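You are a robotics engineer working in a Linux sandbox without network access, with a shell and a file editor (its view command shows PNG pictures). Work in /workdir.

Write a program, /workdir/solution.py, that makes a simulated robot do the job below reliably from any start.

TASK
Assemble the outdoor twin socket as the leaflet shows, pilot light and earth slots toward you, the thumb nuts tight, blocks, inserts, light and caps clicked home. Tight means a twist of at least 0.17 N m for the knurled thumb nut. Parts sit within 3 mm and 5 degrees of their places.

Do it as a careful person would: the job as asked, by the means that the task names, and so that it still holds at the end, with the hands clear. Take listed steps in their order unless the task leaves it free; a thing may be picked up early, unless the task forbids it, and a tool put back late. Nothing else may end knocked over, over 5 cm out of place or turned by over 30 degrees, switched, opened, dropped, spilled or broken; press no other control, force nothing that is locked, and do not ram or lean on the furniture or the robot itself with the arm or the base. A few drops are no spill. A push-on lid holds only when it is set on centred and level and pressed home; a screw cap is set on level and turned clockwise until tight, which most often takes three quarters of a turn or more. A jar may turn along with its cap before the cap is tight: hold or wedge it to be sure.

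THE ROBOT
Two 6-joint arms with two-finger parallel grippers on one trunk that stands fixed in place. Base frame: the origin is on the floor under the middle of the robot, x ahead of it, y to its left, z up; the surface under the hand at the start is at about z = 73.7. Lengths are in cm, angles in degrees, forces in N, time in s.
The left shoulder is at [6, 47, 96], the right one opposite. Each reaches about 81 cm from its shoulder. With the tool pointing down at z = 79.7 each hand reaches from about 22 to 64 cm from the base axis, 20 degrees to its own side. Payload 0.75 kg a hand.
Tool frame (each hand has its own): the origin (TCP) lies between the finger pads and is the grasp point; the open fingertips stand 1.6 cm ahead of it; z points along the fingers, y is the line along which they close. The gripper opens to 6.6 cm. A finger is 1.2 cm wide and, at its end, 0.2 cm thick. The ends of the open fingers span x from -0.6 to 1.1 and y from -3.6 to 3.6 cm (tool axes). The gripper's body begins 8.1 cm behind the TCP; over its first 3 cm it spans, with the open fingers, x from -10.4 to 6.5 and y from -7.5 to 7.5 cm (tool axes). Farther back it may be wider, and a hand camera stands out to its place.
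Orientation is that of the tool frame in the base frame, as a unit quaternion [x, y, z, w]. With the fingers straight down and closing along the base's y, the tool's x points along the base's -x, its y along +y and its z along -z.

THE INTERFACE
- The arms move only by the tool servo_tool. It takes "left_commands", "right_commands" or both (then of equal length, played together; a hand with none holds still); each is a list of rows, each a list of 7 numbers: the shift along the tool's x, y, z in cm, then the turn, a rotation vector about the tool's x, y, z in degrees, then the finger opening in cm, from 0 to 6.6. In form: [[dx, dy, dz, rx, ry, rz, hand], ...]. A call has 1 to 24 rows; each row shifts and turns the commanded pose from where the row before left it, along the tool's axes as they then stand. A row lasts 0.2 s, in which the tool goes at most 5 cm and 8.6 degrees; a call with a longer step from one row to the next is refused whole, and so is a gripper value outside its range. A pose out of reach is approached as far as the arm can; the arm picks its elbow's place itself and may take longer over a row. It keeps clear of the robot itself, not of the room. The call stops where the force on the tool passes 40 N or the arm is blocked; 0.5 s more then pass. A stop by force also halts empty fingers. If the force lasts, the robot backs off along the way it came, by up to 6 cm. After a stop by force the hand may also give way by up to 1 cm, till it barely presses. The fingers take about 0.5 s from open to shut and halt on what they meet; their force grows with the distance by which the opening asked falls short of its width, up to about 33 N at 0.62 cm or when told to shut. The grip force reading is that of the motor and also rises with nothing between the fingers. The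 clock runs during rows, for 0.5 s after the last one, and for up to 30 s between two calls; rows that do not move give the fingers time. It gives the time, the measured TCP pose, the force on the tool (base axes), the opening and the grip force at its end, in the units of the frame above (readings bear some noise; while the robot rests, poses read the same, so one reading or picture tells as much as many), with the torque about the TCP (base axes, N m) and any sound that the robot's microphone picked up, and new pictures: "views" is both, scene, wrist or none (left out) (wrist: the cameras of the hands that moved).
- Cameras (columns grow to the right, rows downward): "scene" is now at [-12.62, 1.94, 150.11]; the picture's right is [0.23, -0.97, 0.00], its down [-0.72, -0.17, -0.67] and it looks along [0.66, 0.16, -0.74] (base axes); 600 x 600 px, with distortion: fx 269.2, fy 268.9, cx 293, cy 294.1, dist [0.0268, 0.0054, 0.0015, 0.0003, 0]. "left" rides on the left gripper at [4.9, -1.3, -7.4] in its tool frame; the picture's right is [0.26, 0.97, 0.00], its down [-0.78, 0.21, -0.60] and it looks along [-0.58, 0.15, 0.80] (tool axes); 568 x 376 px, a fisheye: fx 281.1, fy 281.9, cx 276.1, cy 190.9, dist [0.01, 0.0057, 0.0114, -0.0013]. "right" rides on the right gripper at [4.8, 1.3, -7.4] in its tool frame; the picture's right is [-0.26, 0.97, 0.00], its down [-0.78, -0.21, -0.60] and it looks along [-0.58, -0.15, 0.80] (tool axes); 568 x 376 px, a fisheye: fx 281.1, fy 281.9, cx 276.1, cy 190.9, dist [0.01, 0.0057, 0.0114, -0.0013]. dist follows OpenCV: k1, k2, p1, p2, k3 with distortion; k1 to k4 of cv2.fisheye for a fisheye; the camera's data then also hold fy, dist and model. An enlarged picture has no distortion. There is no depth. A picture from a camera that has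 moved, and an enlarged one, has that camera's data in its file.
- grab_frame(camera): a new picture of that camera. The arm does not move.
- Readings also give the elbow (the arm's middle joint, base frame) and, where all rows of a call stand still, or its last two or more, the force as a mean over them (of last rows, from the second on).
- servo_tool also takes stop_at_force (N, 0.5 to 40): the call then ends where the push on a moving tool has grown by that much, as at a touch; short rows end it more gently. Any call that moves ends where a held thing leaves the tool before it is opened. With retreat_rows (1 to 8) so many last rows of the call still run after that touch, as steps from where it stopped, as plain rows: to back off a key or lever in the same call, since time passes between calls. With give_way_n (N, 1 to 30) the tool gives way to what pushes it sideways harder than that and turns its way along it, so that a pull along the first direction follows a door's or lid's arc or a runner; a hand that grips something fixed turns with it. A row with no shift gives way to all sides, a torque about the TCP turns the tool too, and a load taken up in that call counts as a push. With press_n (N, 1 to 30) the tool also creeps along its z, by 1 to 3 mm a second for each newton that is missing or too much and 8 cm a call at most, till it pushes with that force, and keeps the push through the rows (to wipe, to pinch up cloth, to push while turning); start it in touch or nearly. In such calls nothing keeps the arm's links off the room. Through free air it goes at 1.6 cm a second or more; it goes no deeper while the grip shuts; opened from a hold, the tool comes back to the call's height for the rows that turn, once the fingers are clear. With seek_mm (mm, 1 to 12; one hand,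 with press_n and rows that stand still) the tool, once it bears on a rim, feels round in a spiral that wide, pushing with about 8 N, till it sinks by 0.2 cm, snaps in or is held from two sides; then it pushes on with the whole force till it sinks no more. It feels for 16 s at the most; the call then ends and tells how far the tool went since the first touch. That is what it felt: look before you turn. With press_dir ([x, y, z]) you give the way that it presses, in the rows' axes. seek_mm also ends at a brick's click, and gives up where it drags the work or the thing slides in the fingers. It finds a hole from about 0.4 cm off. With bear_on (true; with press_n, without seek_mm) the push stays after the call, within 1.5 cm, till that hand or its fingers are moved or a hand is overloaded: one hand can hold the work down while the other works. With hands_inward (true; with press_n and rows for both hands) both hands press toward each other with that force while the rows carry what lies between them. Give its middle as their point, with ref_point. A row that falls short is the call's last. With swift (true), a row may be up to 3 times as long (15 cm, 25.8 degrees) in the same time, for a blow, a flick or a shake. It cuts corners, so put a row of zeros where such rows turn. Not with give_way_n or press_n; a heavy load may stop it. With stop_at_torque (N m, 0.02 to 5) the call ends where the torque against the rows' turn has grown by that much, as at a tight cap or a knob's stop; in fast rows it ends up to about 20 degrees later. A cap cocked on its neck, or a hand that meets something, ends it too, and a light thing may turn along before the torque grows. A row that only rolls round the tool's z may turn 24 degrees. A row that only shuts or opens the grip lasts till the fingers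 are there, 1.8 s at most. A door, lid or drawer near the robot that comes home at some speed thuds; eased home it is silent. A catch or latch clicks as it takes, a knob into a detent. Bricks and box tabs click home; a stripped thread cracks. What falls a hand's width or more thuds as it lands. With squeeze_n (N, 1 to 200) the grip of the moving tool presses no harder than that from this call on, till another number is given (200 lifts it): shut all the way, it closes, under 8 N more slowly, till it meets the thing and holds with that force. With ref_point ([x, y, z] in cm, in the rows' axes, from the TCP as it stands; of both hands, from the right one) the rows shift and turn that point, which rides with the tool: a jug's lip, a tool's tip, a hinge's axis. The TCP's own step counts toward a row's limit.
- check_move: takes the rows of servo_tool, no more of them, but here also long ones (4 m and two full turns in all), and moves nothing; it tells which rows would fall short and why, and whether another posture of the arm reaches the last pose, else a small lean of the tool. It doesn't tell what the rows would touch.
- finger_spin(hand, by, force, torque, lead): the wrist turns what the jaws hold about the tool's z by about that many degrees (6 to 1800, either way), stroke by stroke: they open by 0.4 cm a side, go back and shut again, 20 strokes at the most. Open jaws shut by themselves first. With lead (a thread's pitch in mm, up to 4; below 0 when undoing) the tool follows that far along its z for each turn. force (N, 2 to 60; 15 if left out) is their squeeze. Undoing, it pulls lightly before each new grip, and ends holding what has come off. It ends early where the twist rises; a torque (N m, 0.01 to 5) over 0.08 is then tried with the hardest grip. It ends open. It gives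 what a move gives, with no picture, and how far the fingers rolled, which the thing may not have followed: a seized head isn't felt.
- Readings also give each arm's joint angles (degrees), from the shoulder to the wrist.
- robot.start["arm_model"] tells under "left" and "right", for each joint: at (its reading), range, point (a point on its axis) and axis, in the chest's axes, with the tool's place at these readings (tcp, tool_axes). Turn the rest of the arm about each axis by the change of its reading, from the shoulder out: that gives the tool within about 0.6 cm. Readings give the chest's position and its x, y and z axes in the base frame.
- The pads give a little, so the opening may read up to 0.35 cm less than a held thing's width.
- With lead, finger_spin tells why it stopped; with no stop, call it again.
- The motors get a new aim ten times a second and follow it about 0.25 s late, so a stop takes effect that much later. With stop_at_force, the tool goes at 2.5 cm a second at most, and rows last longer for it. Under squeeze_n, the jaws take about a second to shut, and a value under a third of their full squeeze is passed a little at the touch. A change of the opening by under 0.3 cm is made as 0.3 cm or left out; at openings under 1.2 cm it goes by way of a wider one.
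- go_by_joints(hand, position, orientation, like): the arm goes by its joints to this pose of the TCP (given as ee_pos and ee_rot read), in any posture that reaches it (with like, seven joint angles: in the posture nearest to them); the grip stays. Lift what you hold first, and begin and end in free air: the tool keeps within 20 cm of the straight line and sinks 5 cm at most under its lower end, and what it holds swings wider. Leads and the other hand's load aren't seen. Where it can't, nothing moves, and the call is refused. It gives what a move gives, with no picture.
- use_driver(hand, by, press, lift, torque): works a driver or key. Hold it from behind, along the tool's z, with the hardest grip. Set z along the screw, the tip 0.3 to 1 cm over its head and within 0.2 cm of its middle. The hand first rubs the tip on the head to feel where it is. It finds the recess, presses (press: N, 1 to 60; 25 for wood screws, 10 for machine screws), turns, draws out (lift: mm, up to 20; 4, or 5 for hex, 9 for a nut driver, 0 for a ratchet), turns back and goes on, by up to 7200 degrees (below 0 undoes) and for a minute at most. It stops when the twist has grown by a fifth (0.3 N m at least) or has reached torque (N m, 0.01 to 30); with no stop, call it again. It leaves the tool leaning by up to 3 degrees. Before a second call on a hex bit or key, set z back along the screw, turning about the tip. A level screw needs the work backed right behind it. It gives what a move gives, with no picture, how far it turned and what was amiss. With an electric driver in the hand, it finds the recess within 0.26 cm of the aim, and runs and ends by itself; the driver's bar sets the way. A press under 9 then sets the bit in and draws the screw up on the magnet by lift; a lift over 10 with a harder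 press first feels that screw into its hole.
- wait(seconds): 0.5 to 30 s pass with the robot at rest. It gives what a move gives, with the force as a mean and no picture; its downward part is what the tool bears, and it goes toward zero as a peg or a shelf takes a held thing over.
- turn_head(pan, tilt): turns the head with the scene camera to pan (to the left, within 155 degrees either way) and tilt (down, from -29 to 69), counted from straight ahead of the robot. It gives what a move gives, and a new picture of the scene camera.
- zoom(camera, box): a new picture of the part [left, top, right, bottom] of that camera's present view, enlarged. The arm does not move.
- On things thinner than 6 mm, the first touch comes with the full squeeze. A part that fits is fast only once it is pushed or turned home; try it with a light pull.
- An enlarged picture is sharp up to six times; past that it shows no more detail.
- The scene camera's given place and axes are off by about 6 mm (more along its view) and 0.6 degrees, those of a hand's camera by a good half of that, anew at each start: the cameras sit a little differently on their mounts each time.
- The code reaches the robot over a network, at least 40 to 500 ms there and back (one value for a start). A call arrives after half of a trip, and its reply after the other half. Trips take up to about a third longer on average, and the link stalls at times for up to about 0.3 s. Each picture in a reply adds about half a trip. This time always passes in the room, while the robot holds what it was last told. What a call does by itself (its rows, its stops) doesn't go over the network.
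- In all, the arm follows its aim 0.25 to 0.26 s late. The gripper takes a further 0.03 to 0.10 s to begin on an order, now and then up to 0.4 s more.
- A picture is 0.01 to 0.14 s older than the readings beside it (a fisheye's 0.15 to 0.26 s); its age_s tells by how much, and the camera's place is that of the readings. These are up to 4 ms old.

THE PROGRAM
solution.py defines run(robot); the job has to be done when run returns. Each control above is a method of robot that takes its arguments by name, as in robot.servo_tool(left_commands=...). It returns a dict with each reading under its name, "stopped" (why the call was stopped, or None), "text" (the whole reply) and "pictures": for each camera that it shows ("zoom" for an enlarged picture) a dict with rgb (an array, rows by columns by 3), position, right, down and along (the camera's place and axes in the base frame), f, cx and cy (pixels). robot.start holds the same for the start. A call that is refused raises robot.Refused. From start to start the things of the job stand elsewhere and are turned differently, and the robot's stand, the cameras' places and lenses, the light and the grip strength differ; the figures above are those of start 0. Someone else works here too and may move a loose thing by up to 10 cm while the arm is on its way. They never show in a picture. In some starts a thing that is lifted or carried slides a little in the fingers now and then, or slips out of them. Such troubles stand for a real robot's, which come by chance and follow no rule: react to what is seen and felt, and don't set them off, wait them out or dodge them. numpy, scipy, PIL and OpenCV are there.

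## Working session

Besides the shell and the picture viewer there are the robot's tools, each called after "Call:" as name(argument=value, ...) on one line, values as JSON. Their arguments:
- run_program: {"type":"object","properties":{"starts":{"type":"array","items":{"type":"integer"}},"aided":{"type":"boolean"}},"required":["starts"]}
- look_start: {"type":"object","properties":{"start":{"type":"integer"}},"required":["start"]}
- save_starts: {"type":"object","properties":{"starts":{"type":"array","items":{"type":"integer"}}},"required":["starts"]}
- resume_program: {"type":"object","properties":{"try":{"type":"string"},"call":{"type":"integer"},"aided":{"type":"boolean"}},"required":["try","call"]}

Start 0 reads:
time: 0.0
left_ee_pos: [32.63, 13.68, 104.01]
left_ee_rot: [0.002, 1.0, 0.008, -0.007]
left_force: [-0.7, -0.5, -0.2]
left_ft_torque: [-0.01, 0.03, -0.02]
left_width: 6.6
left_grip_force: 0.1
left_joint angles: [51.3, 14.1, 0.0, 75.2, 0.1, 91.9, 51.1]
left_elbow: [14.21, 36.78, 123.61]
right_ee_pos: [33.25, -11.74, 101.5]
right_ee_rot: [-0.003, 1.0, -0.01, -0.007]
right_force: [-0.1, 0.0, 0.1]
right_ft_torque: [-0.04, 0.01, 0.0]
right_width: 6.6
right_grip_force: 0.0
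right_joint angles: [52.3, 18.3, 0.0, 73.9, 0.0, 89.2, 52.0]
right_elbow: [15.18, -35.1, 122.6]
chest position: [0.01, -0.0, 95.99]
chest axes: [[1.0, 0.0, 0.0], [0.0, 1.0, 0.0], [0.0, 0.0, 1.0]]
head pan, tilt: [13.5, 47.6]
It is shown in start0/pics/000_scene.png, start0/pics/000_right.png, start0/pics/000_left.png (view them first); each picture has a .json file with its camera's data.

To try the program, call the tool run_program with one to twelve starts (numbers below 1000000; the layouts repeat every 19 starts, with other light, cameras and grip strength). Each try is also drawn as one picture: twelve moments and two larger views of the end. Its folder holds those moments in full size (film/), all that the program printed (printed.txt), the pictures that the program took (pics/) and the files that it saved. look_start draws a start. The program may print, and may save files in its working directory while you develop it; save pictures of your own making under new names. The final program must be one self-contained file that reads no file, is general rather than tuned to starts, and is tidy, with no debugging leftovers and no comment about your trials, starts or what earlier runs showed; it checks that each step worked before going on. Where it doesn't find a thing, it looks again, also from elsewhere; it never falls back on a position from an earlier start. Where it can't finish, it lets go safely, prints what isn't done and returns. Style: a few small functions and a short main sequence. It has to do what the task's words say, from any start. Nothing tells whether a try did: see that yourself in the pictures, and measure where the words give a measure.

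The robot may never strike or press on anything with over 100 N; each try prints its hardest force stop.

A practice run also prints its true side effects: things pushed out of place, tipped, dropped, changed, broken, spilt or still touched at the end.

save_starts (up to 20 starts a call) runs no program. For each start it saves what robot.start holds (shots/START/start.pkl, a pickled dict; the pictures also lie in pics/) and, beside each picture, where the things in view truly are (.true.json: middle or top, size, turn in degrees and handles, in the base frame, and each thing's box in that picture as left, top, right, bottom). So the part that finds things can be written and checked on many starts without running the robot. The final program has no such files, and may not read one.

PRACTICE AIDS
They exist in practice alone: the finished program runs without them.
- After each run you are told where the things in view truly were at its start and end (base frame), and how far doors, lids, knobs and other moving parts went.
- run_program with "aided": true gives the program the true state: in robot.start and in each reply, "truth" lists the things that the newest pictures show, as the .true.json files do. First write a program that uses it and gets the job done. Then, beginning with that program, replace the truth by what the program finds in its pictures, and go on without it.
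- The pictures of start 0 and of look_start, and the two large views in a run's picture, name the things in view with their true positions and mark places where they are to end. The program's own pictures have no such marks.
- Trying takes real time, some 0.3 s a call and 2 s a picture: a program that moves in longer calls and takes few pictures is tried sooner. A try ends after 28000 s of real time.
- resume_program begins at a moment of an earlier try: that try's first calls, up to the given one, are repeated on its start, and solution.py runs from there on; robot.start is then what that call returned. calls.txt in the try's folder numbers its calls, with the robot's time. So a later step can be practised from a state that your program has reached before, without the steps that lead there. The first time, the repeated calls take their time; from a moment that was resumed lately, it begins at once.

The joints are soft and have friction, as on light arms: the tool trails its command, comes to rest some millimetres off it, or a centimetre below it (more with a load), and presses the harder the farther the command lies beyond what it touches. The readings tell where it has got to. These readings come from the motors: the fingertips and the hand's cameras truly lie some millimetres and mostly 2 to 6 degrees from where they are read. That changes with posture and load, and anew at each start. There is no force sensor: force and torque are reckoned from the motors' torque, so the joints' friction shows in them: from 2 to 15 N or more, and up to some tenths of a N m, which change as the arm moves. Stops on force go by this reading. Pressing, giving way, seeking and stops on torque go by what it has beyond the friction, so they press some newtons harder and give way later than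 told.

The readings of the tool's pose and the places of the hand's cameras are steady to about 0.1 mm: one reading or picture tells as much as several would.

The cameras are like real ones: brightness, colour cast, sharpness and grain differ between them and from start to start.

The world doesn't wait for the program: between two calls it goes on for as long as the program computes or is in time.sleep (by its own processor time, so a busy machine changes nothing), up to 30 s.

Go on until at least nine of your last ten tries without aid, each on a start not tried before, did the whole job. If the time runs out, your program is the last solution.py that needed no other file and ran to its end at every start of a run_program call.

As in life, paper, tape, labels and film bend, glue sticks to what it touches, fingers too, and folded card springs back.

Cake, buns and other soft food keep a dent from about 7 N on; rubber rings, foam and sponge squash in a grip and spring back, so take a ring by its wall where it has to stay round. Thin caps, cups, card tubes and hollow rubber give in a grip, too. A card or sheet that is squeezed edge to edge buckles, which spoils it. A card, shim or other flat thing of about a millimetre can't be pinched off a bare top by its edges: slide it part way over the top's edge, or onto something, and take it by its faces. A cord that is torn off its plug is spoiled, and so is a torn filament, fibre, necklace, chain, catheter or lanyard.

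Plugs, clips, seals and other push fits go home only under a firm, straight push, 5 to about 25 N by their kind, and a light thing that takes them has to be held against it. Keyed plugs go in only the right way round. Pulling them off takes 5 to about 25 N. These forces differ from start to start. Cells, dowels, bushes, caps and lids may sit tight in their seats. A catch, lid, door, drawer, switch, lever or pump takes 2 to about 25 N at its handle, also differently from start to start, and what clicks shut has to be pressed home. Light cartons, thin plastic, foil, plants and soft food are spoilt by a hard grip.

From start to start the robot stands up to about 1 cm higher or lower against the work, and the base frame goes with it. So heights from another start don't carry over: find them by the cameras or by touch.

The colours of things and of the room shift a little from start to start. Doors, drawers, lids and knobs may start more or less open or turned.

```bash
cd /workdir; ls -laR . | head -50; cat start0/pics/*.json; nproc; free -g; python3 -V
```

```text
.:
total 16
drwxr-xr-x  4 agent agent 4096 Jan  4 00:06 .
drwxr-xr-x 22 root  root  4096 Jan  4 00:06 ..
drwxr-xr-x  2 agent agent 4096 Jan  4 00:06 pics
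drwxr-xr-x  3 agent agent 4096 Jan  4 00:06 start0

./pics:
total 8
drwxr-xr-x 2 agent agent 4096 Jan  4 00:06 .
drwxr-xr-x 4 agent agent 4096 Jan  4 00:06 ..

./start0:
total 12
drwxr-xr-x 3 agent agent 4096 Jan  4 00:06 .
drwxr-xr-x 4 agent agent 4096 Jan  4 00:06 ..
drwxr-xr-x 2 agent agent 4096 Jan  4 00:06 pics

./start0/pics:
total 1088
drwxr-xr-x 2 agent agent   4096 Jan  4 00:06 .
drwxr-xr-x 3 agent agent   4096 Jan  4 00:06 ..
-rw-r--r-- 1 agent agent    270 Jan  1  1970 000_left.json
-rw-r--r-- 1 agent agent 327670 Jan  1  1970 000_left.png
-rw-r--r-- 1 agent agent    272 Jan  1  1970 000_right.json
-rw-r--r-- 1 agent agent 346551 Jan  1  1970 000_right.png
-rw-r--r-- 1 agent agent    273 Jan  1  1970 000_scene.json
-rw-r--r-- 1 agent agent 415107 Jan  1  1970 000_scene.png
{"position": [27.75, 12.26, 111.39], "right": [-0.2508, 0.9679, 0.0162], "down": [0.7848, 0.1935, 0.5888], "along": [0.5668, 0.1604, -0.8081], "f": 281.1, "cx": 276.1, "cy": 190.9, "fy": 281.9, "dist": [0.01, 0.0057, 0.0114, -0.0013], "model": "fisheye", "age_s": 0.204}{"position": [28.65, -10.28, 108.9], "right": [0.2533, 0.9671, -0.0248], "down": [0.7849, -0.1905, 0.5896], "along": [0.5655, -0.1688, -0.8073], "f": 281.1, "cx": 276.1, "cy": 190.9, "fy": 281.9, "dist": [0.01, 0.0057, 0.0114, -0.0013], "model": "fisheye", "age_s": 0.222}{"position": [-12.62, 1.94, 150.11], "right": [0.2337, -0.9723, 0.0], "down": [-0.7182, -0.1726, -0.6741], "along": [0.6554, 0.1575, -0.7387], "f": 269.2, "cx": 293.0, "cy": 294.1, "fy": 268.9, "dist": [0.0268, 0.0054, 0.0015, 0.0003, 0], "model": "radial", "age_s": 0.016}2
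               total        used        free      shared  buff/cache   available
Mem:               3           0           3           0           0           3
Swap:              0           0           0
Python 3.13.15
```

View /workdir/start0/pics/000_scene.png

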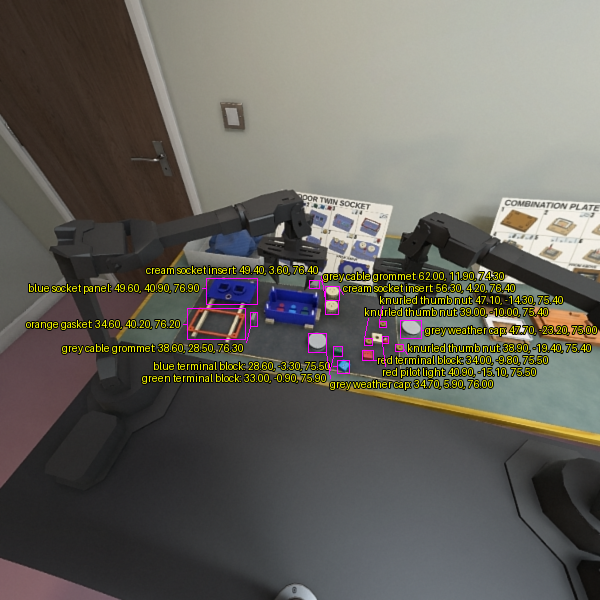

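View /workdir/start0/pics/000_right.png

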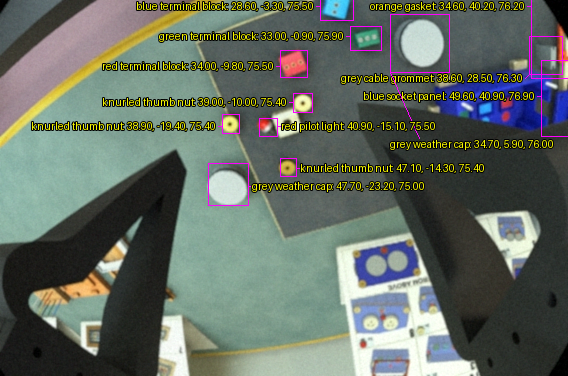

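View /workdir/start0/pics/000_left.png

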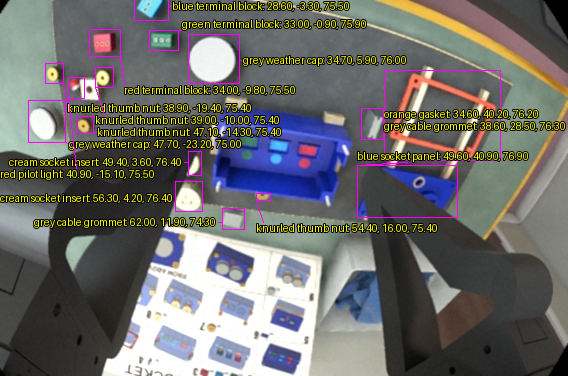

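Call:
save_starts(starts=[0,1,2,3,4,5,6,7,8,9,10,11,12,13,14,15,16,17,18])

```text
shots/0: start.pkl, pics/000_scene.true.json, pics/000_right.true.json, pics/000_left.true.json
shots/1: start.pkl, pics/000_scene.true.json, pics/000_right.true.json, pics/000_left.true.json
shots/2: start.pkl, pics/000_scene.true.json, pics/000_right.true.json, pics/000_left.true.json
shots/3: start.pkl, pics/000_scene.true.json, pics/000_right.true.json, pics/000_left.true.json
shots/4: start.pkl, pics/000_scene.true.json, pics/000_right.true.json, pics/000_left.true.json
shots/5: start.pkl, pics/000_scene.true.json, pics/000_right.true.json, pics/000_left.true.json
shots/6: start.pkl, pics/000_scene.true.json, pics/000_right.true.json, pics/000_left.true.json
shots/7: start.pkl, pics/000_scene.true.json, pics/000_right.true.json, pics/000_left.true.json
shots/8: start.pkl, pics/000_scene.true.json, pics/000_right.true.json, pics/000_left.true.json
shots/9: start.pkl, pics/000_scene.true.json, pics/000_right.true.json, pics/000_left.true.json
shots/10: start.pkl, pics/000_scene.true.json, pics/000_right.true.json, pics/000_left.true.json
shots/11: start.pkl, pics/000_scene.true.json, pics/000_right.true.json, pics/000_left.true.json
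shots/12: start.pkl, pics/000_scene.true.json, pics/000_right.true.json, pics/000_left.true.json
shots/13: start.pkl, pics/000_scene.true.json, pics/000_right.true.json, pics/000_left.true.json
shots/14: start.pkl, pics/000_scene.true.json, pics/000_right.true.json, pics/000_left.true.json
shots/15: start.pkl, pics/000_scene.true.json, pics/000_right.true.json, pics/000_left.true.json
shots/16: start.pkl, pics/000_scene.true.json, pics/000_right.true.json, pics/000_left.true.json
shots/17: start.pkl, pics/000_scene.true.json, pics/000_right.true.json, pics/000_left.true.json
shots/18: start.pkl, pics/000_scene.true.json, pics/000_right.true.json, pics/000_left.true.json
```

Call:
look_start(start=1)

```text
time: 0.0
left_ee_pos: [34.12, 8.94, 100.66]
left_ee_rot: [0.003, 1.0, 0.01, -0.008]
left_force: [0.1, 0.3, -0.9]
left_ft_torque: [-0.02, -0.01, 0.02]
left_width: 6.59
left_grip_force: 0.0
left_joint angles: [53.5, 24.5, 0.0, 65.9, 0.1, 91.1, 53.2]
left_elbow: [16.6, 32.68, 120.77]
right_ee_pos: [29.47, -19.65, 109.52]
right_ee_rot: [-0.001, 1.0, -0.008, -0.006]
right_force: [1.0, -0.2, 0.9]
right_ft_torque: [0.01, 0.03, 0.01]
right_width: 6.59
right_grip_force: 0.1
right_joint angles: [49.4, 1.3, 0.0, 81.7, 0.0, 98.1, 49.3]
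right_elbow: [10.29, -42.01, 125.91]
chest position: [0.0, -0.01, 96.0]
chest axes: [[1.0, 0.0, 0.0], [0.0, 1.0, 0.0], [0.0, 0.0, 1.0]]
head pan, tilt: [-5.4, 54.2]
pictures: runs/002_start1/pics/000_scene.png, runs/002_start1/pics/000_right.png, runs/002_start1/pics/000_left.png
```

```bash
cd /workdir; ls -R shots/0 runs; cat shots/0/pics/000_scene.true.json; python3 -c "
import pickle
d=pickle.load(open('shots/0/start.pkl','rb'))
for k,v in d.items():
    if k=='pictures':
        for c,p in v.items(): print(c,{a:(b if a!='rgb' else b.shape) for a,b in p.items()})
    else: print(k,':',v)
"
```

```text
runs:
002_start1

runs/002_start1:
pics

runs/002_start1/pics:
000_left.json
000_left.png
000_right.json
000_right.png
000_scene.json
000_scene.png

shots/0:
pics
start.pkl

shots/0/pics:
000_left.json
000_left.png
000_left.true.json
000_right.json
000_right.png
000_right.true.json
000_scene.json
000_scene.png
000_scene.true.json
{"time_s": 0.0, "things": [{"name": "orange gasket", "centre": [34.6, 40.2, 76.2], "size": [17.0, 10.0, 0.5], "yaw": -87.0, "tilt": 0, "foot_top_z": [75.9, 76.4], "box": [187, 308, 245, 339]}, {"name": "blue socket panel", "centre": [49.6, 40.9, 76.9], "size": [17.0, 10.0, 2.0], "yaw": -87.0, "tilt": 0, "foot_top_z": [75.9, 77.9], "box": [206, 278, 257, 304]}, {"name": "grey cable grommet", "centre": [38.6, 28.5, 76.3], "size": [1.1, 3.2, 3.1], "yaw": -88.0, "tilt": 0, "foot_top_z": [74.7, 77.8], "box": [250, 312, 257, 326]}, {"name": "grey cable grommet", "centre": [62.0, 11.9, 74.3], "size": [1.1, 3.2, 3.1], "yaw": -5.0, "tilt": 90, "foot_top_z": [73.7, 74.8], "box": [309, 280, 319, 288]}, {"name": "red terminal block", "centre": [34.0, -9.8, 75.5], "size": [2.6, 1.6, 2.4], "yaw": 95.0, "tilt": 90, "foot_top_z": [74.7, 76.3], "box": [362, 350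, 373, 360]}, {"name": "blue terminal block", "centre": [28.6, -3.3, 75.5], "size": [2.6, 1.6, 2.4], "yaw": -28.0, "tilt": 90, "foot_top_z": [74.7, 76.3], "box": [337, 360, 349, 373]}, {"name": "green terminal block", "centre": [33.0, -0.9, 75.9], "size": [2.6, 1.6, 2.4], "yaw": -87.0, "tilt": 0, "foot_top_z": [74.7, 77.1], "box": [333, 346, 342, 356]}, {"name": "knurled thumb nut", "centre": [38.9, -19.4, 75.4], "size": [2.2, 2.2, 1.3], "yaw": -117.0, "tilt": 0, "foot_top_z": [74.7, 76.0], "box": [395, 344, 403, 351]}, {"name": "knurled thumb nut", "centre": [54.4, 16.0, 75.4], "size": [2.2, 2.2, 1.3], "yaw": -72.0, "tilt": 0, "foot_top_z": [74.7, 76.0]}, {"name": "knurled thumb nut", "centre": [39.0, -10.0, 75.4], "size": [2.2, 2.2, 1.3], "yaw": 167.0, "tilt": 0, "foot_top_z": [74.7, 76.0], "box": [364, 338, 372, 345]}, {"name": "knurled thumb nut", "centre": [47.1, -14.3, 75.4], "size": [2.2, 2.2, 1.3], "yaw": -87.0, "tilt": 0, "foot_top_z": [74.7, 76.0], "box": [379, 321, 386, 327]}, {"name": "cream socket insert", "centre": [56.3, 4.2, 76.4], "size": [4.6, 4.6, 3.4], "yaw": -77.0, "tilt": 0, "foot_top_z": [74.7, 78.1], "box": [325, 286, 339, 300]}, {"name": "grey weather cap", "centre": [47.7, -23.2, 75.0], "size": [5.8, 5.8, 2.6], "yaw": -100.0, "tilt": 0, "foot_top_z": [73.7, 76.3], "box": [400, 320, 421, 338]}, {"name": "cream socket insert", "centre": [49.4, 3.6, 76.4], "size": [4.6, 4.6, 3.4], "yaw": -73.0, "tilt": 0, "foot_top_z": [74.7, 78.1], "box": [325, 300, 338, 314]}, {"name": "grey weather cap", "centre": [34.7, 5.9, 76.0], "size": [5.8, 5.8, 2.6], "yaw": 34.0, "tilt": 0, "foot_top_z": [74.7, 77.3], "box": [308, 333, 326, 352]}, {"name": "red pilot light", "centre": [40.9, -15.1, 75.5], "size": [1.6, 1.6, 2.6], "yaw": -123.0, "tilt": 90, "foot_top_z": [74.7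, 76.3], "box": [382, 336, 388, 343]}]}stopped : None
text : time: 0.0
left_ee_pos: [32.63, 13.68, 104.01]
left_ee_rot: [0.002, 1.0, 0.008, -0.007]
left_force: [-0.7, -0.5, -0.2]
left_ft_torque: [-0.01, 0.03, -0.02]
left_width: 6.6
left_grip_force: 0.1
left_joint angles: [51.3, 14.1, 0.0, 75.2, 0.1, 91.9, 51.1]
left_elbow: [14.21, 36.78, 123.61]
right_ee_pos: [33.25, -11.74, 101.5]
right_ee_rot: [-0.003, 1.0, -0.01, -0.007]
right_force: [-0.1, 0.0, 0.1]
right_ft_torque: [-0.04, 0.01, 0.0]
right_width: 6.6
right_grip_force: 0.0
right_joint angles: [52.3, 18.3, 0.0, 73.9, 0.0, 89.2, 52.0]
right_elbow: [15.18, -35.1, 122.6]
chest position: [0.01, -0.0, 95.99]
chest axes: [[1.0, 0.0, 0.0], [0.0, 1.0, 0.0], [0.0, 0.0, 1.0]]
head pan, tilt: [13.5, 47.6]
time : 0.0
left_ee_pos : [32.63, 13.68, 104.01]
left_ee_rot : [0.002, 1.0, 0.008, -0.007]
left_force : [-0.7, -0.5, -0.2]
left_ft_torque : [-0.01, 0.03, -0.02]
left_width : 6.6
left_grip_force : 0.1
left_joint angles : [51.3, 14.1, 0.0, 75.2, 0.1, 91.9, 51.1]
left_elbow : [14.21, 36.78, 123.61]
right_ee_pos : [33.25, -11.74, 101.5]
right_ee_rot : [-0.003, 1.0, -0.01, -0.007]
right_force : [-0.1, 0.0, 0.1]
right_ft_torque : [-0.04, 0.01, 0.0]
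right_width : 6.6
right_grip_force : 0.0
right_joint angles : [52.3, 18.3, 0.0, 73.9, 0.0, 89.2, 52.0]
right_elbow : [15.18, -35.1, 122.6]
chest position : [0.01, -0.0, 95.99]
chest axes : [[1.0, 0.0, 0.0], [0.0, 1.0, 0.0], [0.0, 0.0, 1.0]]
head pan, tilt : [13.5, 47.6]
scene {'position': array([-12.62,   1.94, 150.11]), 'right': array([ 0.2337, -0.9723,  0.    ]), 'down': array([-0.7182, -0.1726, -0.6741]), 'along': array([ 0.6554,  0.1575, -0.7387]), 'f': 269.2, 'cx': 293.0, 'cy': 294.1, 'fy': 268.9, 'dist': array([0.0268, 0.0054, 0.0015, 0.0003, 0.    ]), 'model': 'radial', 'age_s': 0.016, 'rgb': (600, 600, 3)}
right {'position': array([ 28.65, -10.28, 108.9 ]), 'right': array([ 0.2533,  0.9671, -0.0248]), 'down': array([ 0.7849, -0.1905,  0.5896]), 'along': array([ 0.5655, -0.1688, -0.8073]), 'f': 281.1, 'cx': 276.1, 'cy': 190.9, 'fy': 281.9, 'dist': array([ 0.01  ,  0.0057,  0.0114, -0.0013]), 'model': 'fisheye', 'age_s': 0.222, 'rgb': (376, 568, 3)}
left {'position': array([ 27.75,  12.26, 111.39]), 'right': array([-0.2508,  0.9679,  0.0162]), 'down': array([0.7848, 0.1935, 0.5888]), 'along': array([ 0.5668,  0.1604, -0.8081]), 'f': 281.1, 'cx': 276.1, 'cy': 190.9, 'fy': 281.9, 'dist': array([ 0.01  ,  0.0057,  0.0114, -0.0013]), 'model': 'fisheye', 'age_s': 0.204, 'rgb': (376, 568, 3)}
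arm_model : {'left': {'at': [51.34, 14.11, 0.0, 75.23, 0.1, 91.89, 51.14], 'range': [[-175.0, 175.0], [-104.0, 70.0], [0.0, 0.0], [2.0, 178.0], [-175.0, 175.0], [-105.0, 126.0], [-175.0, 175.0]], 'point': [[6.0, 47.0, -4.8], [6.0, 47.0, 0.0], [6.0, 47.0, 0.0], [14.18, 36.78, 27.64], [26.67, 21.16, 27.87], [32.92, 13.35, 27.99], [32.76, 13.52, 17.51]], 'axis': [[0.0, 0.0, -1.0], [0.7809, 0.6247, 0.0], [0.0, 0.0, 0.0], [0.7809, 0.6247, 0.0], [-0.6247, 0.7808, -0.0115], [0.7809, 0.6247, -0.0017], [0.0148, -0.0158, 0.9998]], 'slides': [False, False, False, False, False, False, False], 'tcp': [32.63, 13.67, 8.02], 'tool_axes': [[-0.9999, 0.0027, 0.014], [0.0029, 0.9999, 0.0157], [-0.014, 0.0158, -0.9998]]}, 'right': {'at': [52.29, 18.29, 0.0, 73.89, 0.02, 89.24, 51.97], 'range': [[-175.0, 175.0], [-104.0, 70.0], [0.0, 0.0], [2.0, 178.0], [-175.0, 175.0], [-105.0, 126.0], [-175.0, 175.0]], 'point': [[6.0, -47.0, -4.81], [6.0, -47.0, 0.0], [6.0, -47.0, 0.0], [15.22, -35.08, 26.61], [27.44, -19.27, 25.85], [33.55, -11.36, 25.47], [33.39, -11.56, 15.0]], 'axis': [[0.0, 0.0, 1.0], [-0.7912, 0.6116, 0.0], [0.0, 0.0, 0.0], [-0.7912, 0.6116, 0.0], [0.6112, 0.7906, -0.038], [-0.7911, 0.6116, 0.0004], [-0.0155, -0.0194, -0.9997]], 'slides': [False, False, False, False, False, False, False], 'tcp': [33.25, -11.75, 5.51], 'tool_axes': [[-0.9999, -0.0047, 0.0148], [-0.005, 0.9998, -0.0194], [-0.0147, -0.0194, -0.9997]]}}
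```

View /workdir/runs/002_start1/pics/000_scene.png

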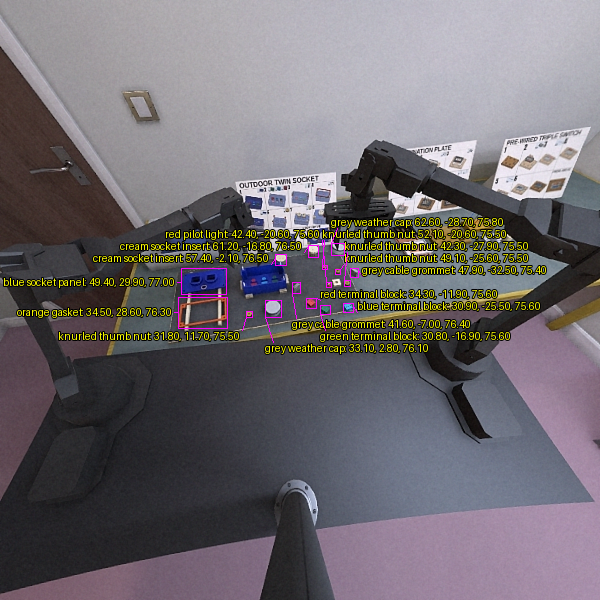

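```bash
cd /workdir; cat > /tmp/tab.py <<'E'
import json,glob
for s in range(19):
    seen={}
    for c in ('scene','left','right'):
        for t in json.load(open(f'shots/{s}/pics/000_{c}.true.json'))['things']:
            seen[(t['name'],tuple(t['centre']))]=t
    print('== start',s,len(seen))
    for k,t in sorted(seen.items()):
        print('  %-22s %-22s yaw %5.0f tilt %3d %s %s'%(t['name'],t['centre'],t['yaw'],t['tilt'],t['foot_top_z'], {a:b for a,b in t.items() if a not in('name','centre','yaw','tilt','foot_top_z','box','size')} or ''), t['size'] if s<2 else '')
E
python3 /tmp/tab.py | head -150
```

```text
== start 0 16
  blue socket panel      [49.6, 40.9, 76.9]     yaw   -87 tilt   0 [75.9, 77.9]  [17.0, 10.0, 2.0]
  blue terminal block    [28.6, -3.3, 75.5]     yaw   -28 tilt  90 [74.7, 76.3]  [2.6, 1.6, 2.4]
  cream socket insert    [49.4, 3.6, 76.4]      yaw   -73 tilt   0 [74.7, 78.1]  [4.6, 4.6, 3.4]
  cream socket insert    [56.3, 4.2, 76.4]      yaw   -77 tilt   0 [74.7, 78.1]  [4.6, 4.6, 3.4]
  green terminal block   [33.0, -0.9, 75.9]     yaw   -87 tilt   0 [74.7, 77.1]  [2.6, 1.6, 2.4]
  grey cable grommet     [38.6, 28.5, 76.3]     yaw   -88 tilt   0 [74.7, 77.8]  [1.1, 3.2, 3.1]
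  grey cable grommet     [62.0, 11.9, 74.3]     yaw    -5 tilt  90 [73.7, 74.8]  [1.1, 3.2, 3.1]
  grey weather cap       [34.7, 5.9, 76.0]      yaw    34 tilt   0 [74.7, 77.3]  [5.8, 5.8, 2.6]
  grey weather cap       [47.7, -23.2, 75.0]    yaw  -100 tilt   0 [73.7, 76.3]  [5.8, 5.8, 2.6]
  knurled thumb nut      [38.9, -19.4, 75.4]    yaw  -117 tilt   0 [74.7, 76.0]  [2.2, 2.2, 1.3]
  knurled thumb nut      [39.0, -10.0, 75.4]    yaw   167 tilt   0 [74.7, 76.0]  [2.2, 2.2, 1.3]
  knurled thumb nut      [47.1, -14.3, 75.4]    yaw   -87 tilt   0 [74.7, 76.0]  [2.2, 2.2, 1.3]
  knurled thumb nut      [54.4, 16.0, 75.4]     yaw   -72 tilt   0 [74.7, 76.0]  [2.2, 2.2, 1.3]
  orange gasket          [34.6, 40.2, 76.2]     yaw   -87 tilt   0 [75.9, 76.4]  [17.0, 10.0, 0.5]
  red pilot light        [40.9, -15.1, 75.5]    yaw  -123 tilt  90 [74.7, 76.3]  [1.6, 1.6, 2.6]
  red terminal block     [34.0, -9.8, 75.5]     yaw    95 tilt  90 [74.7, 76.3]  [2.6, 1.6, 2.4]
== start 1 16
  blue socket panel      [49.4, 29.9, 77.0]     yaw   -85 tilt   0 [76.0, 78.0]  [17.0, 10.0, 2.0]
  blue terminal block    [30.9, -25.5, 75.6]    yaw   -74 tilt  90 [74.8, 76.4]  [2.6, 1.6, 2.4]
  cream socket insert    [57.4, -2.1, 76.5]     yaw  -152 tilt   0 [74.8, 78.2]  [4.6, 4.6, 3.4]
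  cream socket insert    [61.2, -16.8, 76.5]    yaw  -108 tilt   0 [74.8, 78.2]  [4.6, 4.6, 3.4]
  green terminal block   [30.8, -16.9, 75.6]    yaw  -134 tilt  90 [74.8, 76.4]  [2.6, 1.6, 2.4]
  grey cable grommet     [41.6, -7.0, 76.4]     yaw  -140 tilt   0 [74.8, 77.9]  [1.1, 3.2, 3.1]
  grey cable grommet     [47.9, -32.5, 75.4]    yaw   129 tilt   0 [73.8, 76.9]  [1.1, 3.2, 3.1]
  grey weather cap       [33.1, 2.8, 76.1]      yaw   -37 tilt   0 [74.8, 77.4]  [5.8, 5.8, 2.6]
  grey weather cap       [62.6, -28.7, 75.8]    yaw   -13 tilt  14 [73.6, 77.9]  [5.8, 5.8, 2.6]
  knurled thumb nut      [31.8, 11.7, 75.5]     yaw   -11 tilt   0 [74.8, 76.1]  [2.2, 2.2, 1.3]
  knurled thumb nut      [42.3, -27.9, 75.5]    yaw   132 tilt   0 [74.8, 76.1]  [2.2, 2.2, 1.3]
  knurled thumb nut      [49.1, -25.6, 75.5]    yaw   -21 tilt   0 [74.8, 76.1]  [2.2, 2.2, 1.3]
  knurled thumb nut      [52.1, -20.6, 75.5]    yaw    87 tilt   0 [74.8, 76.1]  [2.2, 2.2, 1.3]
  orange gasket          [34.5, 28.6, 76.3]     yaw   -85 tilt   0 [76.0, 76.5]  [17.0, 10.0, 0.5]
  red pilot light        [42.4, -20.6, 75.6]    yaw  -157 tilt  90 [74.8, 76.4]  [1.6, 1.6, 2.6]
  red terminal block     [34.3, -11.9, 75.6]    yaw    35 tilt  90 [74.8, 76.4]  [2.6, 1.6, 2.4]
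== start 2 16
  blue socket panel      [58.7, 24.0, 78.1]     yaw   -97 tilt   0 [77.1, 79.1]  
  blue terminal block    [35.1, -20.3, 76.7]    yaw   119 tilt  90 [75.9, 77.5]  
  cream socket insert    [38.2, -37.5, 76.6]    yaw    84 tilt   0 [74.9, 78.3]  
  cream socket insert    [59.4, -12.3, 77.6]    yaw   -80 tilt   0 [75.9, 79.3]  
  green terminal block   [35.3, -14.5, 77.1]    yaw   -97 tilt   0 [75.9, 78.3]  
  grey cable grommet     [34.3, -36.4, 76.5]    yaw   180 tilt  90 [74.9, 78.1]  
  grey cable grommet     [58.4, -39.9, 76.5]    yaw    29 tilt   0 [74.9, 78.0]  
  grey weather cap       [42.9, -15.7, 77.2]    yaw  -110 tilt   0 [75.9, 78.5]  
  grey weather cap       [45.5, -39.0, 76.2]    yaw  -114 tilt   0 [74.9, 77.5]  
  knurled thumb nut      [35.6, -1.8, 76.6]     yaw    -8 tilt   0 [75.9, 77.2]  
  knurled thumb nut      [39.4, -31.6, 76.6]    yaw  -160 tilt   0 [75.9, 77.2]  
  knurled thumb nut      [47.1, -22.4, 76.6]    yaw   -84 tilt   0 [75.9, 77.2]  
  knurled thumb nut      [55.9, 12.9, 76.6]     yaw   -61 tilt   0 [75.9, 77.2]  
  orange gasket          [43.8, 25.8, 77.4]     yaw   -97 tilt   0 [77.1, 77.6]  
  red pilot light        [46.6, -30.4, 76.7]    yaw   172 tilt  90 [75.9, 77.5]  
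  red terminal block     [31.6, -15.3, 76.7]    yaw   106 tilt  90 [75.9, 77.5]  
== start 3 16
  blue socket panel      [56.7, 27.1, 78.0]     yaw   -97 tilt   0 [77.0, 79.0]  
  blue terminal block    [29.1, -14.6, 76.6]    yaw   -65 tilt  90 [75.8, 77.4]  
  cream socket insert    [44.2, -34.6, 76.7]    yaw   -23 tilt  68 [73.9, 79.5]  
  cream socket insert    [56.8, -26.9, 77.5]    yaw    41 tilt   0 [75.8, 79.2]  
  green terminal block   [33.4, -11.3, 77.0]    yaw   -97 tilt   0 [75.8, 78.2]  
  grey cable grommet     [36.3, -7.8, 77.4]     yaw   116 tilt   0 [75.8, 78.9]  
  grey cable grommet     [59.4, 3.8, 77.4]      yaw  -125 tilt   0 [75.8, 78.9]  
  grey weather cap       [37.5, 6.6, 77.1]      yaw    22 tilt   0 [75.8, 78.4]  
  grey weather cap       [58.7, -6.2, 77.1]     yaw  -111 tilt   0 [75.8, 78.4]  
  knurled thumb nut      [35.7, -1.8, 76.5]     yaw   135 tilt   0 [75.8, 77.1]  
  knurled thumb nut      [40.1, -27.5, 76.5]    yaw   152 tilt   0 [75.8, 77.1]  
  knurled thumb nut      [45.7, -21.9, 76.5]    yaw   -97 tilt   0 [75.8, 77.1]  
  knurled thumb nut      [51.5, -11.1, 76.5]    yaw  -124 tilt   0 [75.8, 77.1]  
  orange gasket          [41.8, 28.9, 77.3]     yaw   -97 tilt   0 [77.0, 77.5]  
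  red pilot light        [36.9, -19.8, 76.6]    yaw  -116 tilt  90 [75.8, 77.4]  
  red terminal block     [30.0, -23.5, 76.6]    yaw    37 tilt  90 [75.8, 77.4]  
== start 4 16
  blue socket panel      [51.3, 30.3, 77.2]     yaw   -85 tilt   0 [76.2, 78.2]  
  blue terminal block    [32.9, -22.8, 75.8]    yaw  -149 tilt  90 [75.0, 76.6]  
  cream socket insert    [52.3, -35.1, 75.7]    yaw   141 tilt   0 [74.0, 77.4]  
  cream socket insert    [61.0, 16.6, 76.7]     yaw   -80 tilt   0 [75.0, 78.4]  
  green terminal block   [32.6, -13.8, 75.8]    yaw   122 tilt  90 [75.0, 76.6]  
  grey cable grommet     [44.7, -5.9, 76.6]     yaw     6 tilt   0 [75.0, 78.1]  
  grey cable grommet     [57.3, 2.9, 76.6]      yaw   141 tilt   0 [75.0, 78.1]  
  grey weather cap       [32.9, -2.7, 76.3]     yaw   173 tilt   0 [75.0, 77.6]  
  grey weather cap       [63.1, -19.5, 76.3]    yaw   135 tilt   0 [75.0, 77.6]  
  knurled thumb nut      [45.0, -26.9, 75.7]    yaw   -26 tilt   0 [75.0, 76.3]  
  knurled thumb nut      [49.8, -28.4, 75.7]    yaw   161 tilt   0 [75.0, 76.3]  
  knurled thumb nut      [62.1, -12.5, 75.7]    yaw    -8 tilt   0 [75.0, 76.3]  
  knurled thumb nut      [62.9, -4.6, 75.7]     yaw  -141 tilt   0 [75.0, 76.3]  
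  orange gasket          [36.3, 29.0, 76.5]     yaw   -85 tilt   0 [76.2, 76.7]  
  red pilot light        [46.4, -17.4, 75.8]    yaw   -36 tilt  90 [75.0, 76.6]  
  red terminal block     [37.0, -28.8, 75.8]    yaw  -128 tilt  90 [75.0, 76.6]  
== start 5 16
  blue socket panel      [53.5, 27.4, 76.4]     yaw   -91 tilt   0 [75.4, 77.4]  
  blue terminal block    [29.3, -29.9, 75.0]    yaw  -110 tilt  90 [74.2, 75.8]  
  cream socket insert    [33.7, 3.5, 75.9]      yaw   -71 tilt   0 [74.2, 77.6]  
  cream socket insert    [57.3, 4.4, 75.9]      yaw    71 tilt   0 [74.2, 77.6]  
  green terminal block   [30.4, -20.4, 75.0]    yaw  -149 tilt  90 [74.2, 75.8]  
  grey cable grommet     [33.6, -34.4, 73.7]    yaw   129 tilt  90 [73.2, 74.3]  
  grey cable grommet     [63.0, -32.1, 75.1]    yaw   108 tilt  18 [73.2, 77.1]  
  grey weather cap       [34.9, -7.5, 75.4]     yaw  -112 tilt   0 [74.2, 76.7]  
  grey weather cap       [55.0, -28.2, 75.4]    yaw   122 tilt   0 [74.2, 76.7]  
  knurled thumb nut      [41.9, -22.6, 74.8]    yaw  -172 tilt   0 [74.2, 75.5]  
  knurled thumb nut      [48.0, -26.8, 74.8]    yaw  -149 tilt   0 [74.2, 75.5]  
  knurled thumb nut      [48.2, -33.6, 74.2]    yaw  -179 tilt  90 [72.9, 75.6]  
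  knurled thumb nut      [50.7, -13.0, 74.8]    yaw   -78 tilt   0 [74.2, 75.5]  
  orange gasket          [38.5, 27.7, 75.6]     yaw   -91 tilt   0 [75.4, 75.9]  
  red pilot light        [43.9, -28.0, 75.0]    yaw    41 tilt  90 [74.2, 75.8]  
  red terminal block     [34.0, -15.0, 75.0]    yaw   140 tilt  90 [74.2, 75.8]  
== start 6 16
  blue socket panel      [49.1, 27.5, 76.4]     yaw   -91 tilt   0 [75.4, 77.4]  
  blue terminal block    [26.1, -28.9, 75.0]    yaw    27 tilt  90 [74.2, 75.8]  
  cream socket insert    [44.7, -36.1, 74.9]    yaw     8 tilt   0 [73.2, 76.6]  
  cream socket insert    [49.8, -18.4, 75.9]    yaw  -116 tilt   0 [74.2, 77.6]  
  green terminal block   [27.0, -13.4, 75.0]    yaw  -125 tilt  90 [74.2, 75.8]  
  grey cable grommet     [37.6, -17.7, 75.7]    yaw    99 tilt   0 [74.2, 77.3]  
  grey cable grommet     [55.2, 2.0, 75.7]      yaw   -87 tilt   0 [74.2, 77.3]  
  grey weather cap       [30.2, 0.8, 75.5]      yaw  -150 tilt   0 [74.2, 76.7]  
  grey weather cap       [35.9, -11.5, 75.5]    yaw    82 tilt   0 [74.2, 76.7]  
  knurled thumb nut      [27.1, -6.0, 74.8]     yaw    77 tilt   0 [74.2, 75.5]  
  knurled thumb nut      [40.8, -27.6, 74.8]    yaw    56 tilt   0 [74.2, 75.5]  
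  knurled thumb nut      [41.9, -19.9, 74.8]    yaw  -101 tilt   0 [74.2, 75.5]  
  knurled thumb nut      [55.9, -21.5, 74.8]    yaw    80 tilt   0 [74.2, 75.5]  
  orange gasket          [34.1, 27.8, 75.6]     yaw   -91 tilt   0 [75.4, 75.9]  
  red pilot light        [39.1, -23.4, 75.0]    yaw   -19 tilt  90 [74.2, 75.8]  
  red terminal block     [29.9, -21.4, 75.0]    yaw   163 tilt  90 [74.2, 75.8]  
== start 7 16
  blue socket panel      [56.3, 30.2, 77.8]     yaw   -92 tilt   0 [76.8, 78.8]  
  blue terminal block    [35.7, -22.0, 76.8]    yaw   -92 tilt   0 [75.6, 78.0]  
  cream socket insert    [33.1, -31.0, 76.3]    yaw   -76 tilt   0 [74.6, 78.0]  
  cream socket insert    [63.3, 5.9, 77.3]      yaw   122 tilt   0 [75.6, 79.0]  
  green terminal block   [36.1, -10.0, 76.8]    yaw   -92 tilt   0 [75.6, 78.0]  
  grey cable grommet     [32.9, -0.6, 77.2]     yaw   -38 tilt   0 [75.6, 78.7]  
  grey cable grommet     [55.0, -14.8, 77.2]    yaw   -41 tilt   0 [75.6, 78.7]  
  grey weather cap       [36.6, 7.9, 76.9]      yaw    12 tilt   0 [75.6, 78.2]  
  grey weather cap       [57.6, -25.4, 76.9]    yaw   -92 tilt   0 [75.6, 78.2]  
  knurled thumb nut      [41.8, -32.8, 75.3]    yaw   106 tilt   0 [74.6, 75.9]  
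  knurled thumb nut      [47.9, -23.4, 76.3]    yaw    74 tilt   0 [75.6, 76.9]  
  knurled thumb nut      [49.3, -19.6, 76.3]    yaw   -92 tilt   0 [75.6, 76.9]  
  knurled thumb nut      [61.9, -10.1, 76.3]    yaw   143 tilt   0 [75.6, 76.9]  
  orange gasket          [41.3, 30.8, 77.1]     yaw   -92 tilt   0 [76.8, 77.3]  
  red pilot light        [40.3, -25.6, 76.4]    yaw  -104 tilt  90 [75.6, 77.2]  
  red terminal block     [32.0, -15.1, 76.4]    yaw    21 tilt  90 [75.6, 77.2]  
== start 8 16
  blue socket panel      [52.1, 28.7, 77.3]     yaw   -87 tilt   0 [76.3, 78.3]  
  blue terminal block    [33.1, -15.4, 75.9]    yaw   -83 tilt  90 [75.1, 76.7]  
  cream socket insert    [39.4, -7.7, 76.8]     yaw    44 tilt   0 [75.1, 78.5]  
  cream socket insert    [57.4, -8.2, 76.8]     yaw    25 tilt   0 [75.1, 78.5]  
  green terminal block   [31.9, -27.9, 75.9]    yaw   169 tilt  90 [75.1, 76.7]  
  grey cable grommet     [35.1, -35.0, 75.6]    yaw   -71 tilt   0 [74.1, 77.2]  
  grey cable grommet     [50.8, -14.3, 76.6]    yaw    51 tilt   0 [75.1, 78.2]  
  grey weather cap       [59.6, 0.9, 76.4]      yaw    22 tilt   0 [75.1, 77.6]  
  grey weather cap       [63.0, -26.2, 76.4]    yaw    25 tilt   0 [75.1, 77.6]  
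  knurled thumb nut      [37.7, 15.9, 75.7]     yaw   131 tilt   0 [75.1, 76.4]  
  knurled thumb nut      [50.0, -21.5, 75.7]    yaw   -87 tilt   0 [75.1, 76.4]  
  knurled thumb nut      [50.2, -29.3, 75.7]    yaw  -108 tilt   0 [75.1, 76.4]  
  knurled thumb nut      [58.8, 11.7, 75.7]     yaw    41 tilt   0 [75.1, 76.4]  Traceback (most recent call last):
  File "/tmp/tab.py", line 9, in <module>
    print('  %-22s %-22s yaw %5.0f tilt %3d %s %s'%(t['name'],t['centre'],t['yaw'],t['tilt'],t['foot_top_z'], {a:b for a,b in t.items() if a not in('name','centre','yaw','tilt','foot_top_z','box','size')} or ''), t['size'] if s<2 else '')
    ~~~~~^^^^^^^^^^^^^^^^^^^^^^^^^^^^^^^^^^^^^^^^^^^^^^^^^^^^^^^^^^^^^^^^^^^^^^^^^^^^^^^^^^^^^^^^^^^^^^^^^^^^^^^^^^^^^^^^^^^^^^^^^^^^^^^^^^^^^^^^^^^^^^^^^^^^^^^^^^^^^^^^^^^^^^^^^^^^^^^^^^^^^^^^^^^^^^^^^^^^^^^^^^^^^^^^^^^^^^^^^^^^^^^^^^^^^
BrokenPipeError: [Errno 32] Broken pipe
```

```bash
cd /workdir; cat > solution.py <<'E'
import numpy as np
def run(robot):
    # move hands outward
    r=robot.servo_tool(left_commands=[[1,4,0,0,0,0,6.6]]*0+[[0,4,0,0,0,0,6.6]]*12, right_commands=[[0,-4,0,0,0,0,6.6]]*12, views='scene')
    print(r['text'])
    r=robot.turn_head(pan=5,tilt=45)
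    print(r['text'])
    for box in ([150,200,450,400],[250,210,350,310],[230,215,330,315],[200,280,300,380],[280,280,380,380],[130,280,230,380]):
        z=robot.zoom(camera='scene',box=box)
        print(z['text'], {a:(b if a!='rgb' else b.shape) for a,b in z['pictures']['zoom'].items()})
E
```

```text
(no output)
```

Call:
run_program(starts=[1], aided=true)

```text
start 1: the program ran to its end; ended at 5 s after 8 calls; force stops 0; side effects: none; picture: runs/003_start1/film.png
truly, at the start (base frame, cm): orange gasket middle [34.5, 28.6, 76.3], turned -85.0 degrees; blue socket panel middle [49.4, 29.9, 77.0], turned -85.0 degrees; grey cable grommet middle [47.9, -32.5, 75.4], turned 129.0 degrees; grey cable grommet middle [41.6, -7.0, 76.4], turned -140.0 degrees; red terminal block middle [34.3, -11.9, 75.6], turned 35.0 degrees; blue terminal block middle [30.9, -25.5, 75.6], turned -74.0 degrees; green terminal block middle [30.8, -16.9, 75.6], turned -134.0 degrees; knurled thumb nut middle [31.8, 11.7, 75.5], turned -11.0 degrees; knurled thumb nut middle [52.1, -20.6, 75.5], turned 87.0 degrees; knurled thumb nut middle [49.1, -25.6, 75.5], turned -21.0 degrees; knurled thumb nut middle [42.3, -27.9, 75.5], turned 132.0 degrees; cream socket insert middle [57.4, -2.1, 76.5], turned -152.0 degrees; grey weather cap middle [62.6, -28.7, 75.8], turned -13.0 degrees; cream socket insert middle [61.2, -16.8, 76.5], turned -108.0 degrees; grey weather cap middle [33.1, 2.8, 76.1], turned -37.0 degrees; red pilot light middle [42.4, -20.6, 75.6], turned -157.0 degrees
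truly, at the end (base frame, cm): orange gasket middle [34.5, 28.6, 76.3], turned -85.0 degrees; blue socket panel middle [49.4, 29.9, 77.0], turned -85.0 degrees; grey cable grommet middle [47.9, -32.5, 75.4], turned 129.0 degrees; grey cable grommet middle [41.6, -7.0, 76.4], turned -140.0 degrees; red terminal block middle [34.3, -11.9, 75.6], turned 35.0 degrees; blue terminal block middle [30.9, -25.5, 75.6], turned -74.0 degrees; green terminal block middle [30.8, -16.9, 75.6], turned -134.0 degrees; knurled thumb nut middle [31.8, 11.7, 75.5], turned -11.0 degrees; knurled thumb nut middle [52.1, -20.6, 75.5], turned 87.0 degrees; knurled thumb nut middle [49.1, -25.6, 75.5], turned -21.0 degrees; knurled thumb nut middle [42.3, -27.9, 75.5], turned 132.0 degrees; cream socket insert middle [57.4, -2.1, 76.5], turned -152.0 degrees; grey weather cap middle [62.6, -28.7, 75.8], turned -13.0 degrees; cream socket insert middle [61.2, -16.8, 76.5], turned -108.0 degrees; grey weather cap middle [33.1, 2.8, 76.1], turned -37.0 degrees; red pilot light middle [42.4, -20.6, 75.6], turned -157.0 degrees
e_pos: [33.99, 56.45, 100.93]
left_ee_rot: [0.003, 1.0, -0.003, -0.011]
left_force: [-3.0, -1.7, -1.1]
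left_ft_torque: [0.01, 0.05, 0.01]
left_width: 6.59
left_grip_force: 0.0
left_joint angles: [-18.6, -10.1, 0.0, 111.1, -0.1, 80.5, -18.9]
left_elbow: [6.61, 47.21, 126.61]
right_ee_pos: [29.31, -67.55, 109.54]
right_ee_rot: [-0.001, 1.0, 0.007, -0.01]
right_force: [-1.3, 2.0, -2.4]
right_ft_torque: [-0.02, 0.03, -0.03]
right_width: 6.59
right_grip_force: 0.1
right_joint angles: [-41.3, -8.0, 0.0, 92.4, -0.2, 97.1, -41.4]
right_elbow: [7.3, -48.11, 126.5]
chest position: [0.0, -0.01, 96.0]
chest axes: [[1.0, 0.0, 0.0], [0.0, 1.0, 0.0], [0.0, 0.0, 1.0]]
head pan, tilt: [5.0, 45.0]
2.03 times; it has an f, cx and cy of its own {'position': array([-12.19,   0.74, 150.49]), 'right': array([ 0.0865, -0.9963,  0.    ]), 'down': array([-0.7044, -0.0612, -0.7072]), 'along': array([ 0.7046,  0.0612, -0.707 ]), 'f': 459.1, 'cx': 286.4, 'cy': 288.5, 'age_s': 0.038, 'rgb': (600, 600, 3)}
6.01 times; it has an f, cx and cy of its own {'position': array([-12.19,   0.74, 150.49]), 'right': array([ 0.0865, -0.9963,  0.    ]), 'down': array([-0.7043, -0.0612, -0.7072]), 'along': array([ 0.7046,  0.0612, -0.707 ]), 'f': 1361.6, 'cx': 258.2, 'cy': 504.4, 'age_s': 0.024, 'rgb': (600, 600, 3)}
6.00 times; it has an f, cx and cy of its own {'position': array([-12.19,   0.74, 150.49]), 'right': array([ 0.0865, -0.9963,  0.    ]), 'down': array([-0.7043, -0.0612, -0.7072]), 'along': array([ 0.7046,  0.0612, -0.707 ]), 'f': 1360.6, 'cx': 377.6, 'cy': 474.2, 'age_s': 0.03, 'rgb': (600, 600, 3)}
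6.03 times; it has an f, cx and cy of its own {'position': array([-12.19,   0.74, 150.49]), 'right': array([ 0.0865, -0.9963,  0.    ]), 'down': array([-0.7043, -0.0612, -0.7072]), 'along': array([ 0.7046,  0.0612, -0.707 ]), 'f': 1365.9, 'cx': 557.9, 'cy': 85.0, 'age_s': 0.04, 'rgb': (600, 600, 3)}
6.02 times; it has an f, cx and cy of its own {'position': array([-12.19,   0.74, 150.49]), 'right': array([ 0.0865, -0.9963,  0.    ]), 'down': array([-0.7043, -0.0612, -0.7072]), 'along': array([ 0.7046,  0.0612, -0.707 ]), 'f': 1364.8, 'cx': 78.3, 'cy': 85.1, 'age_s': 0.023, 'rgb': (600, 600, 3)}
6.03 times; it has an f, cx and cy of its own {'position': array([-12.19,   0.74, 150.49]), 'right': array([ 0.0865, -0.9963,  0.    ]), 'down': array([-0.7043, -0.0612, -0.7072]), 'along': array([ 0.7046,  0.0612, -0.707 ]), 'f': 1368.0, 'cx': 973.6, 'cy': 85.1, 'age_s': 0.019, 'rgb': (600, 600, 3)}
```

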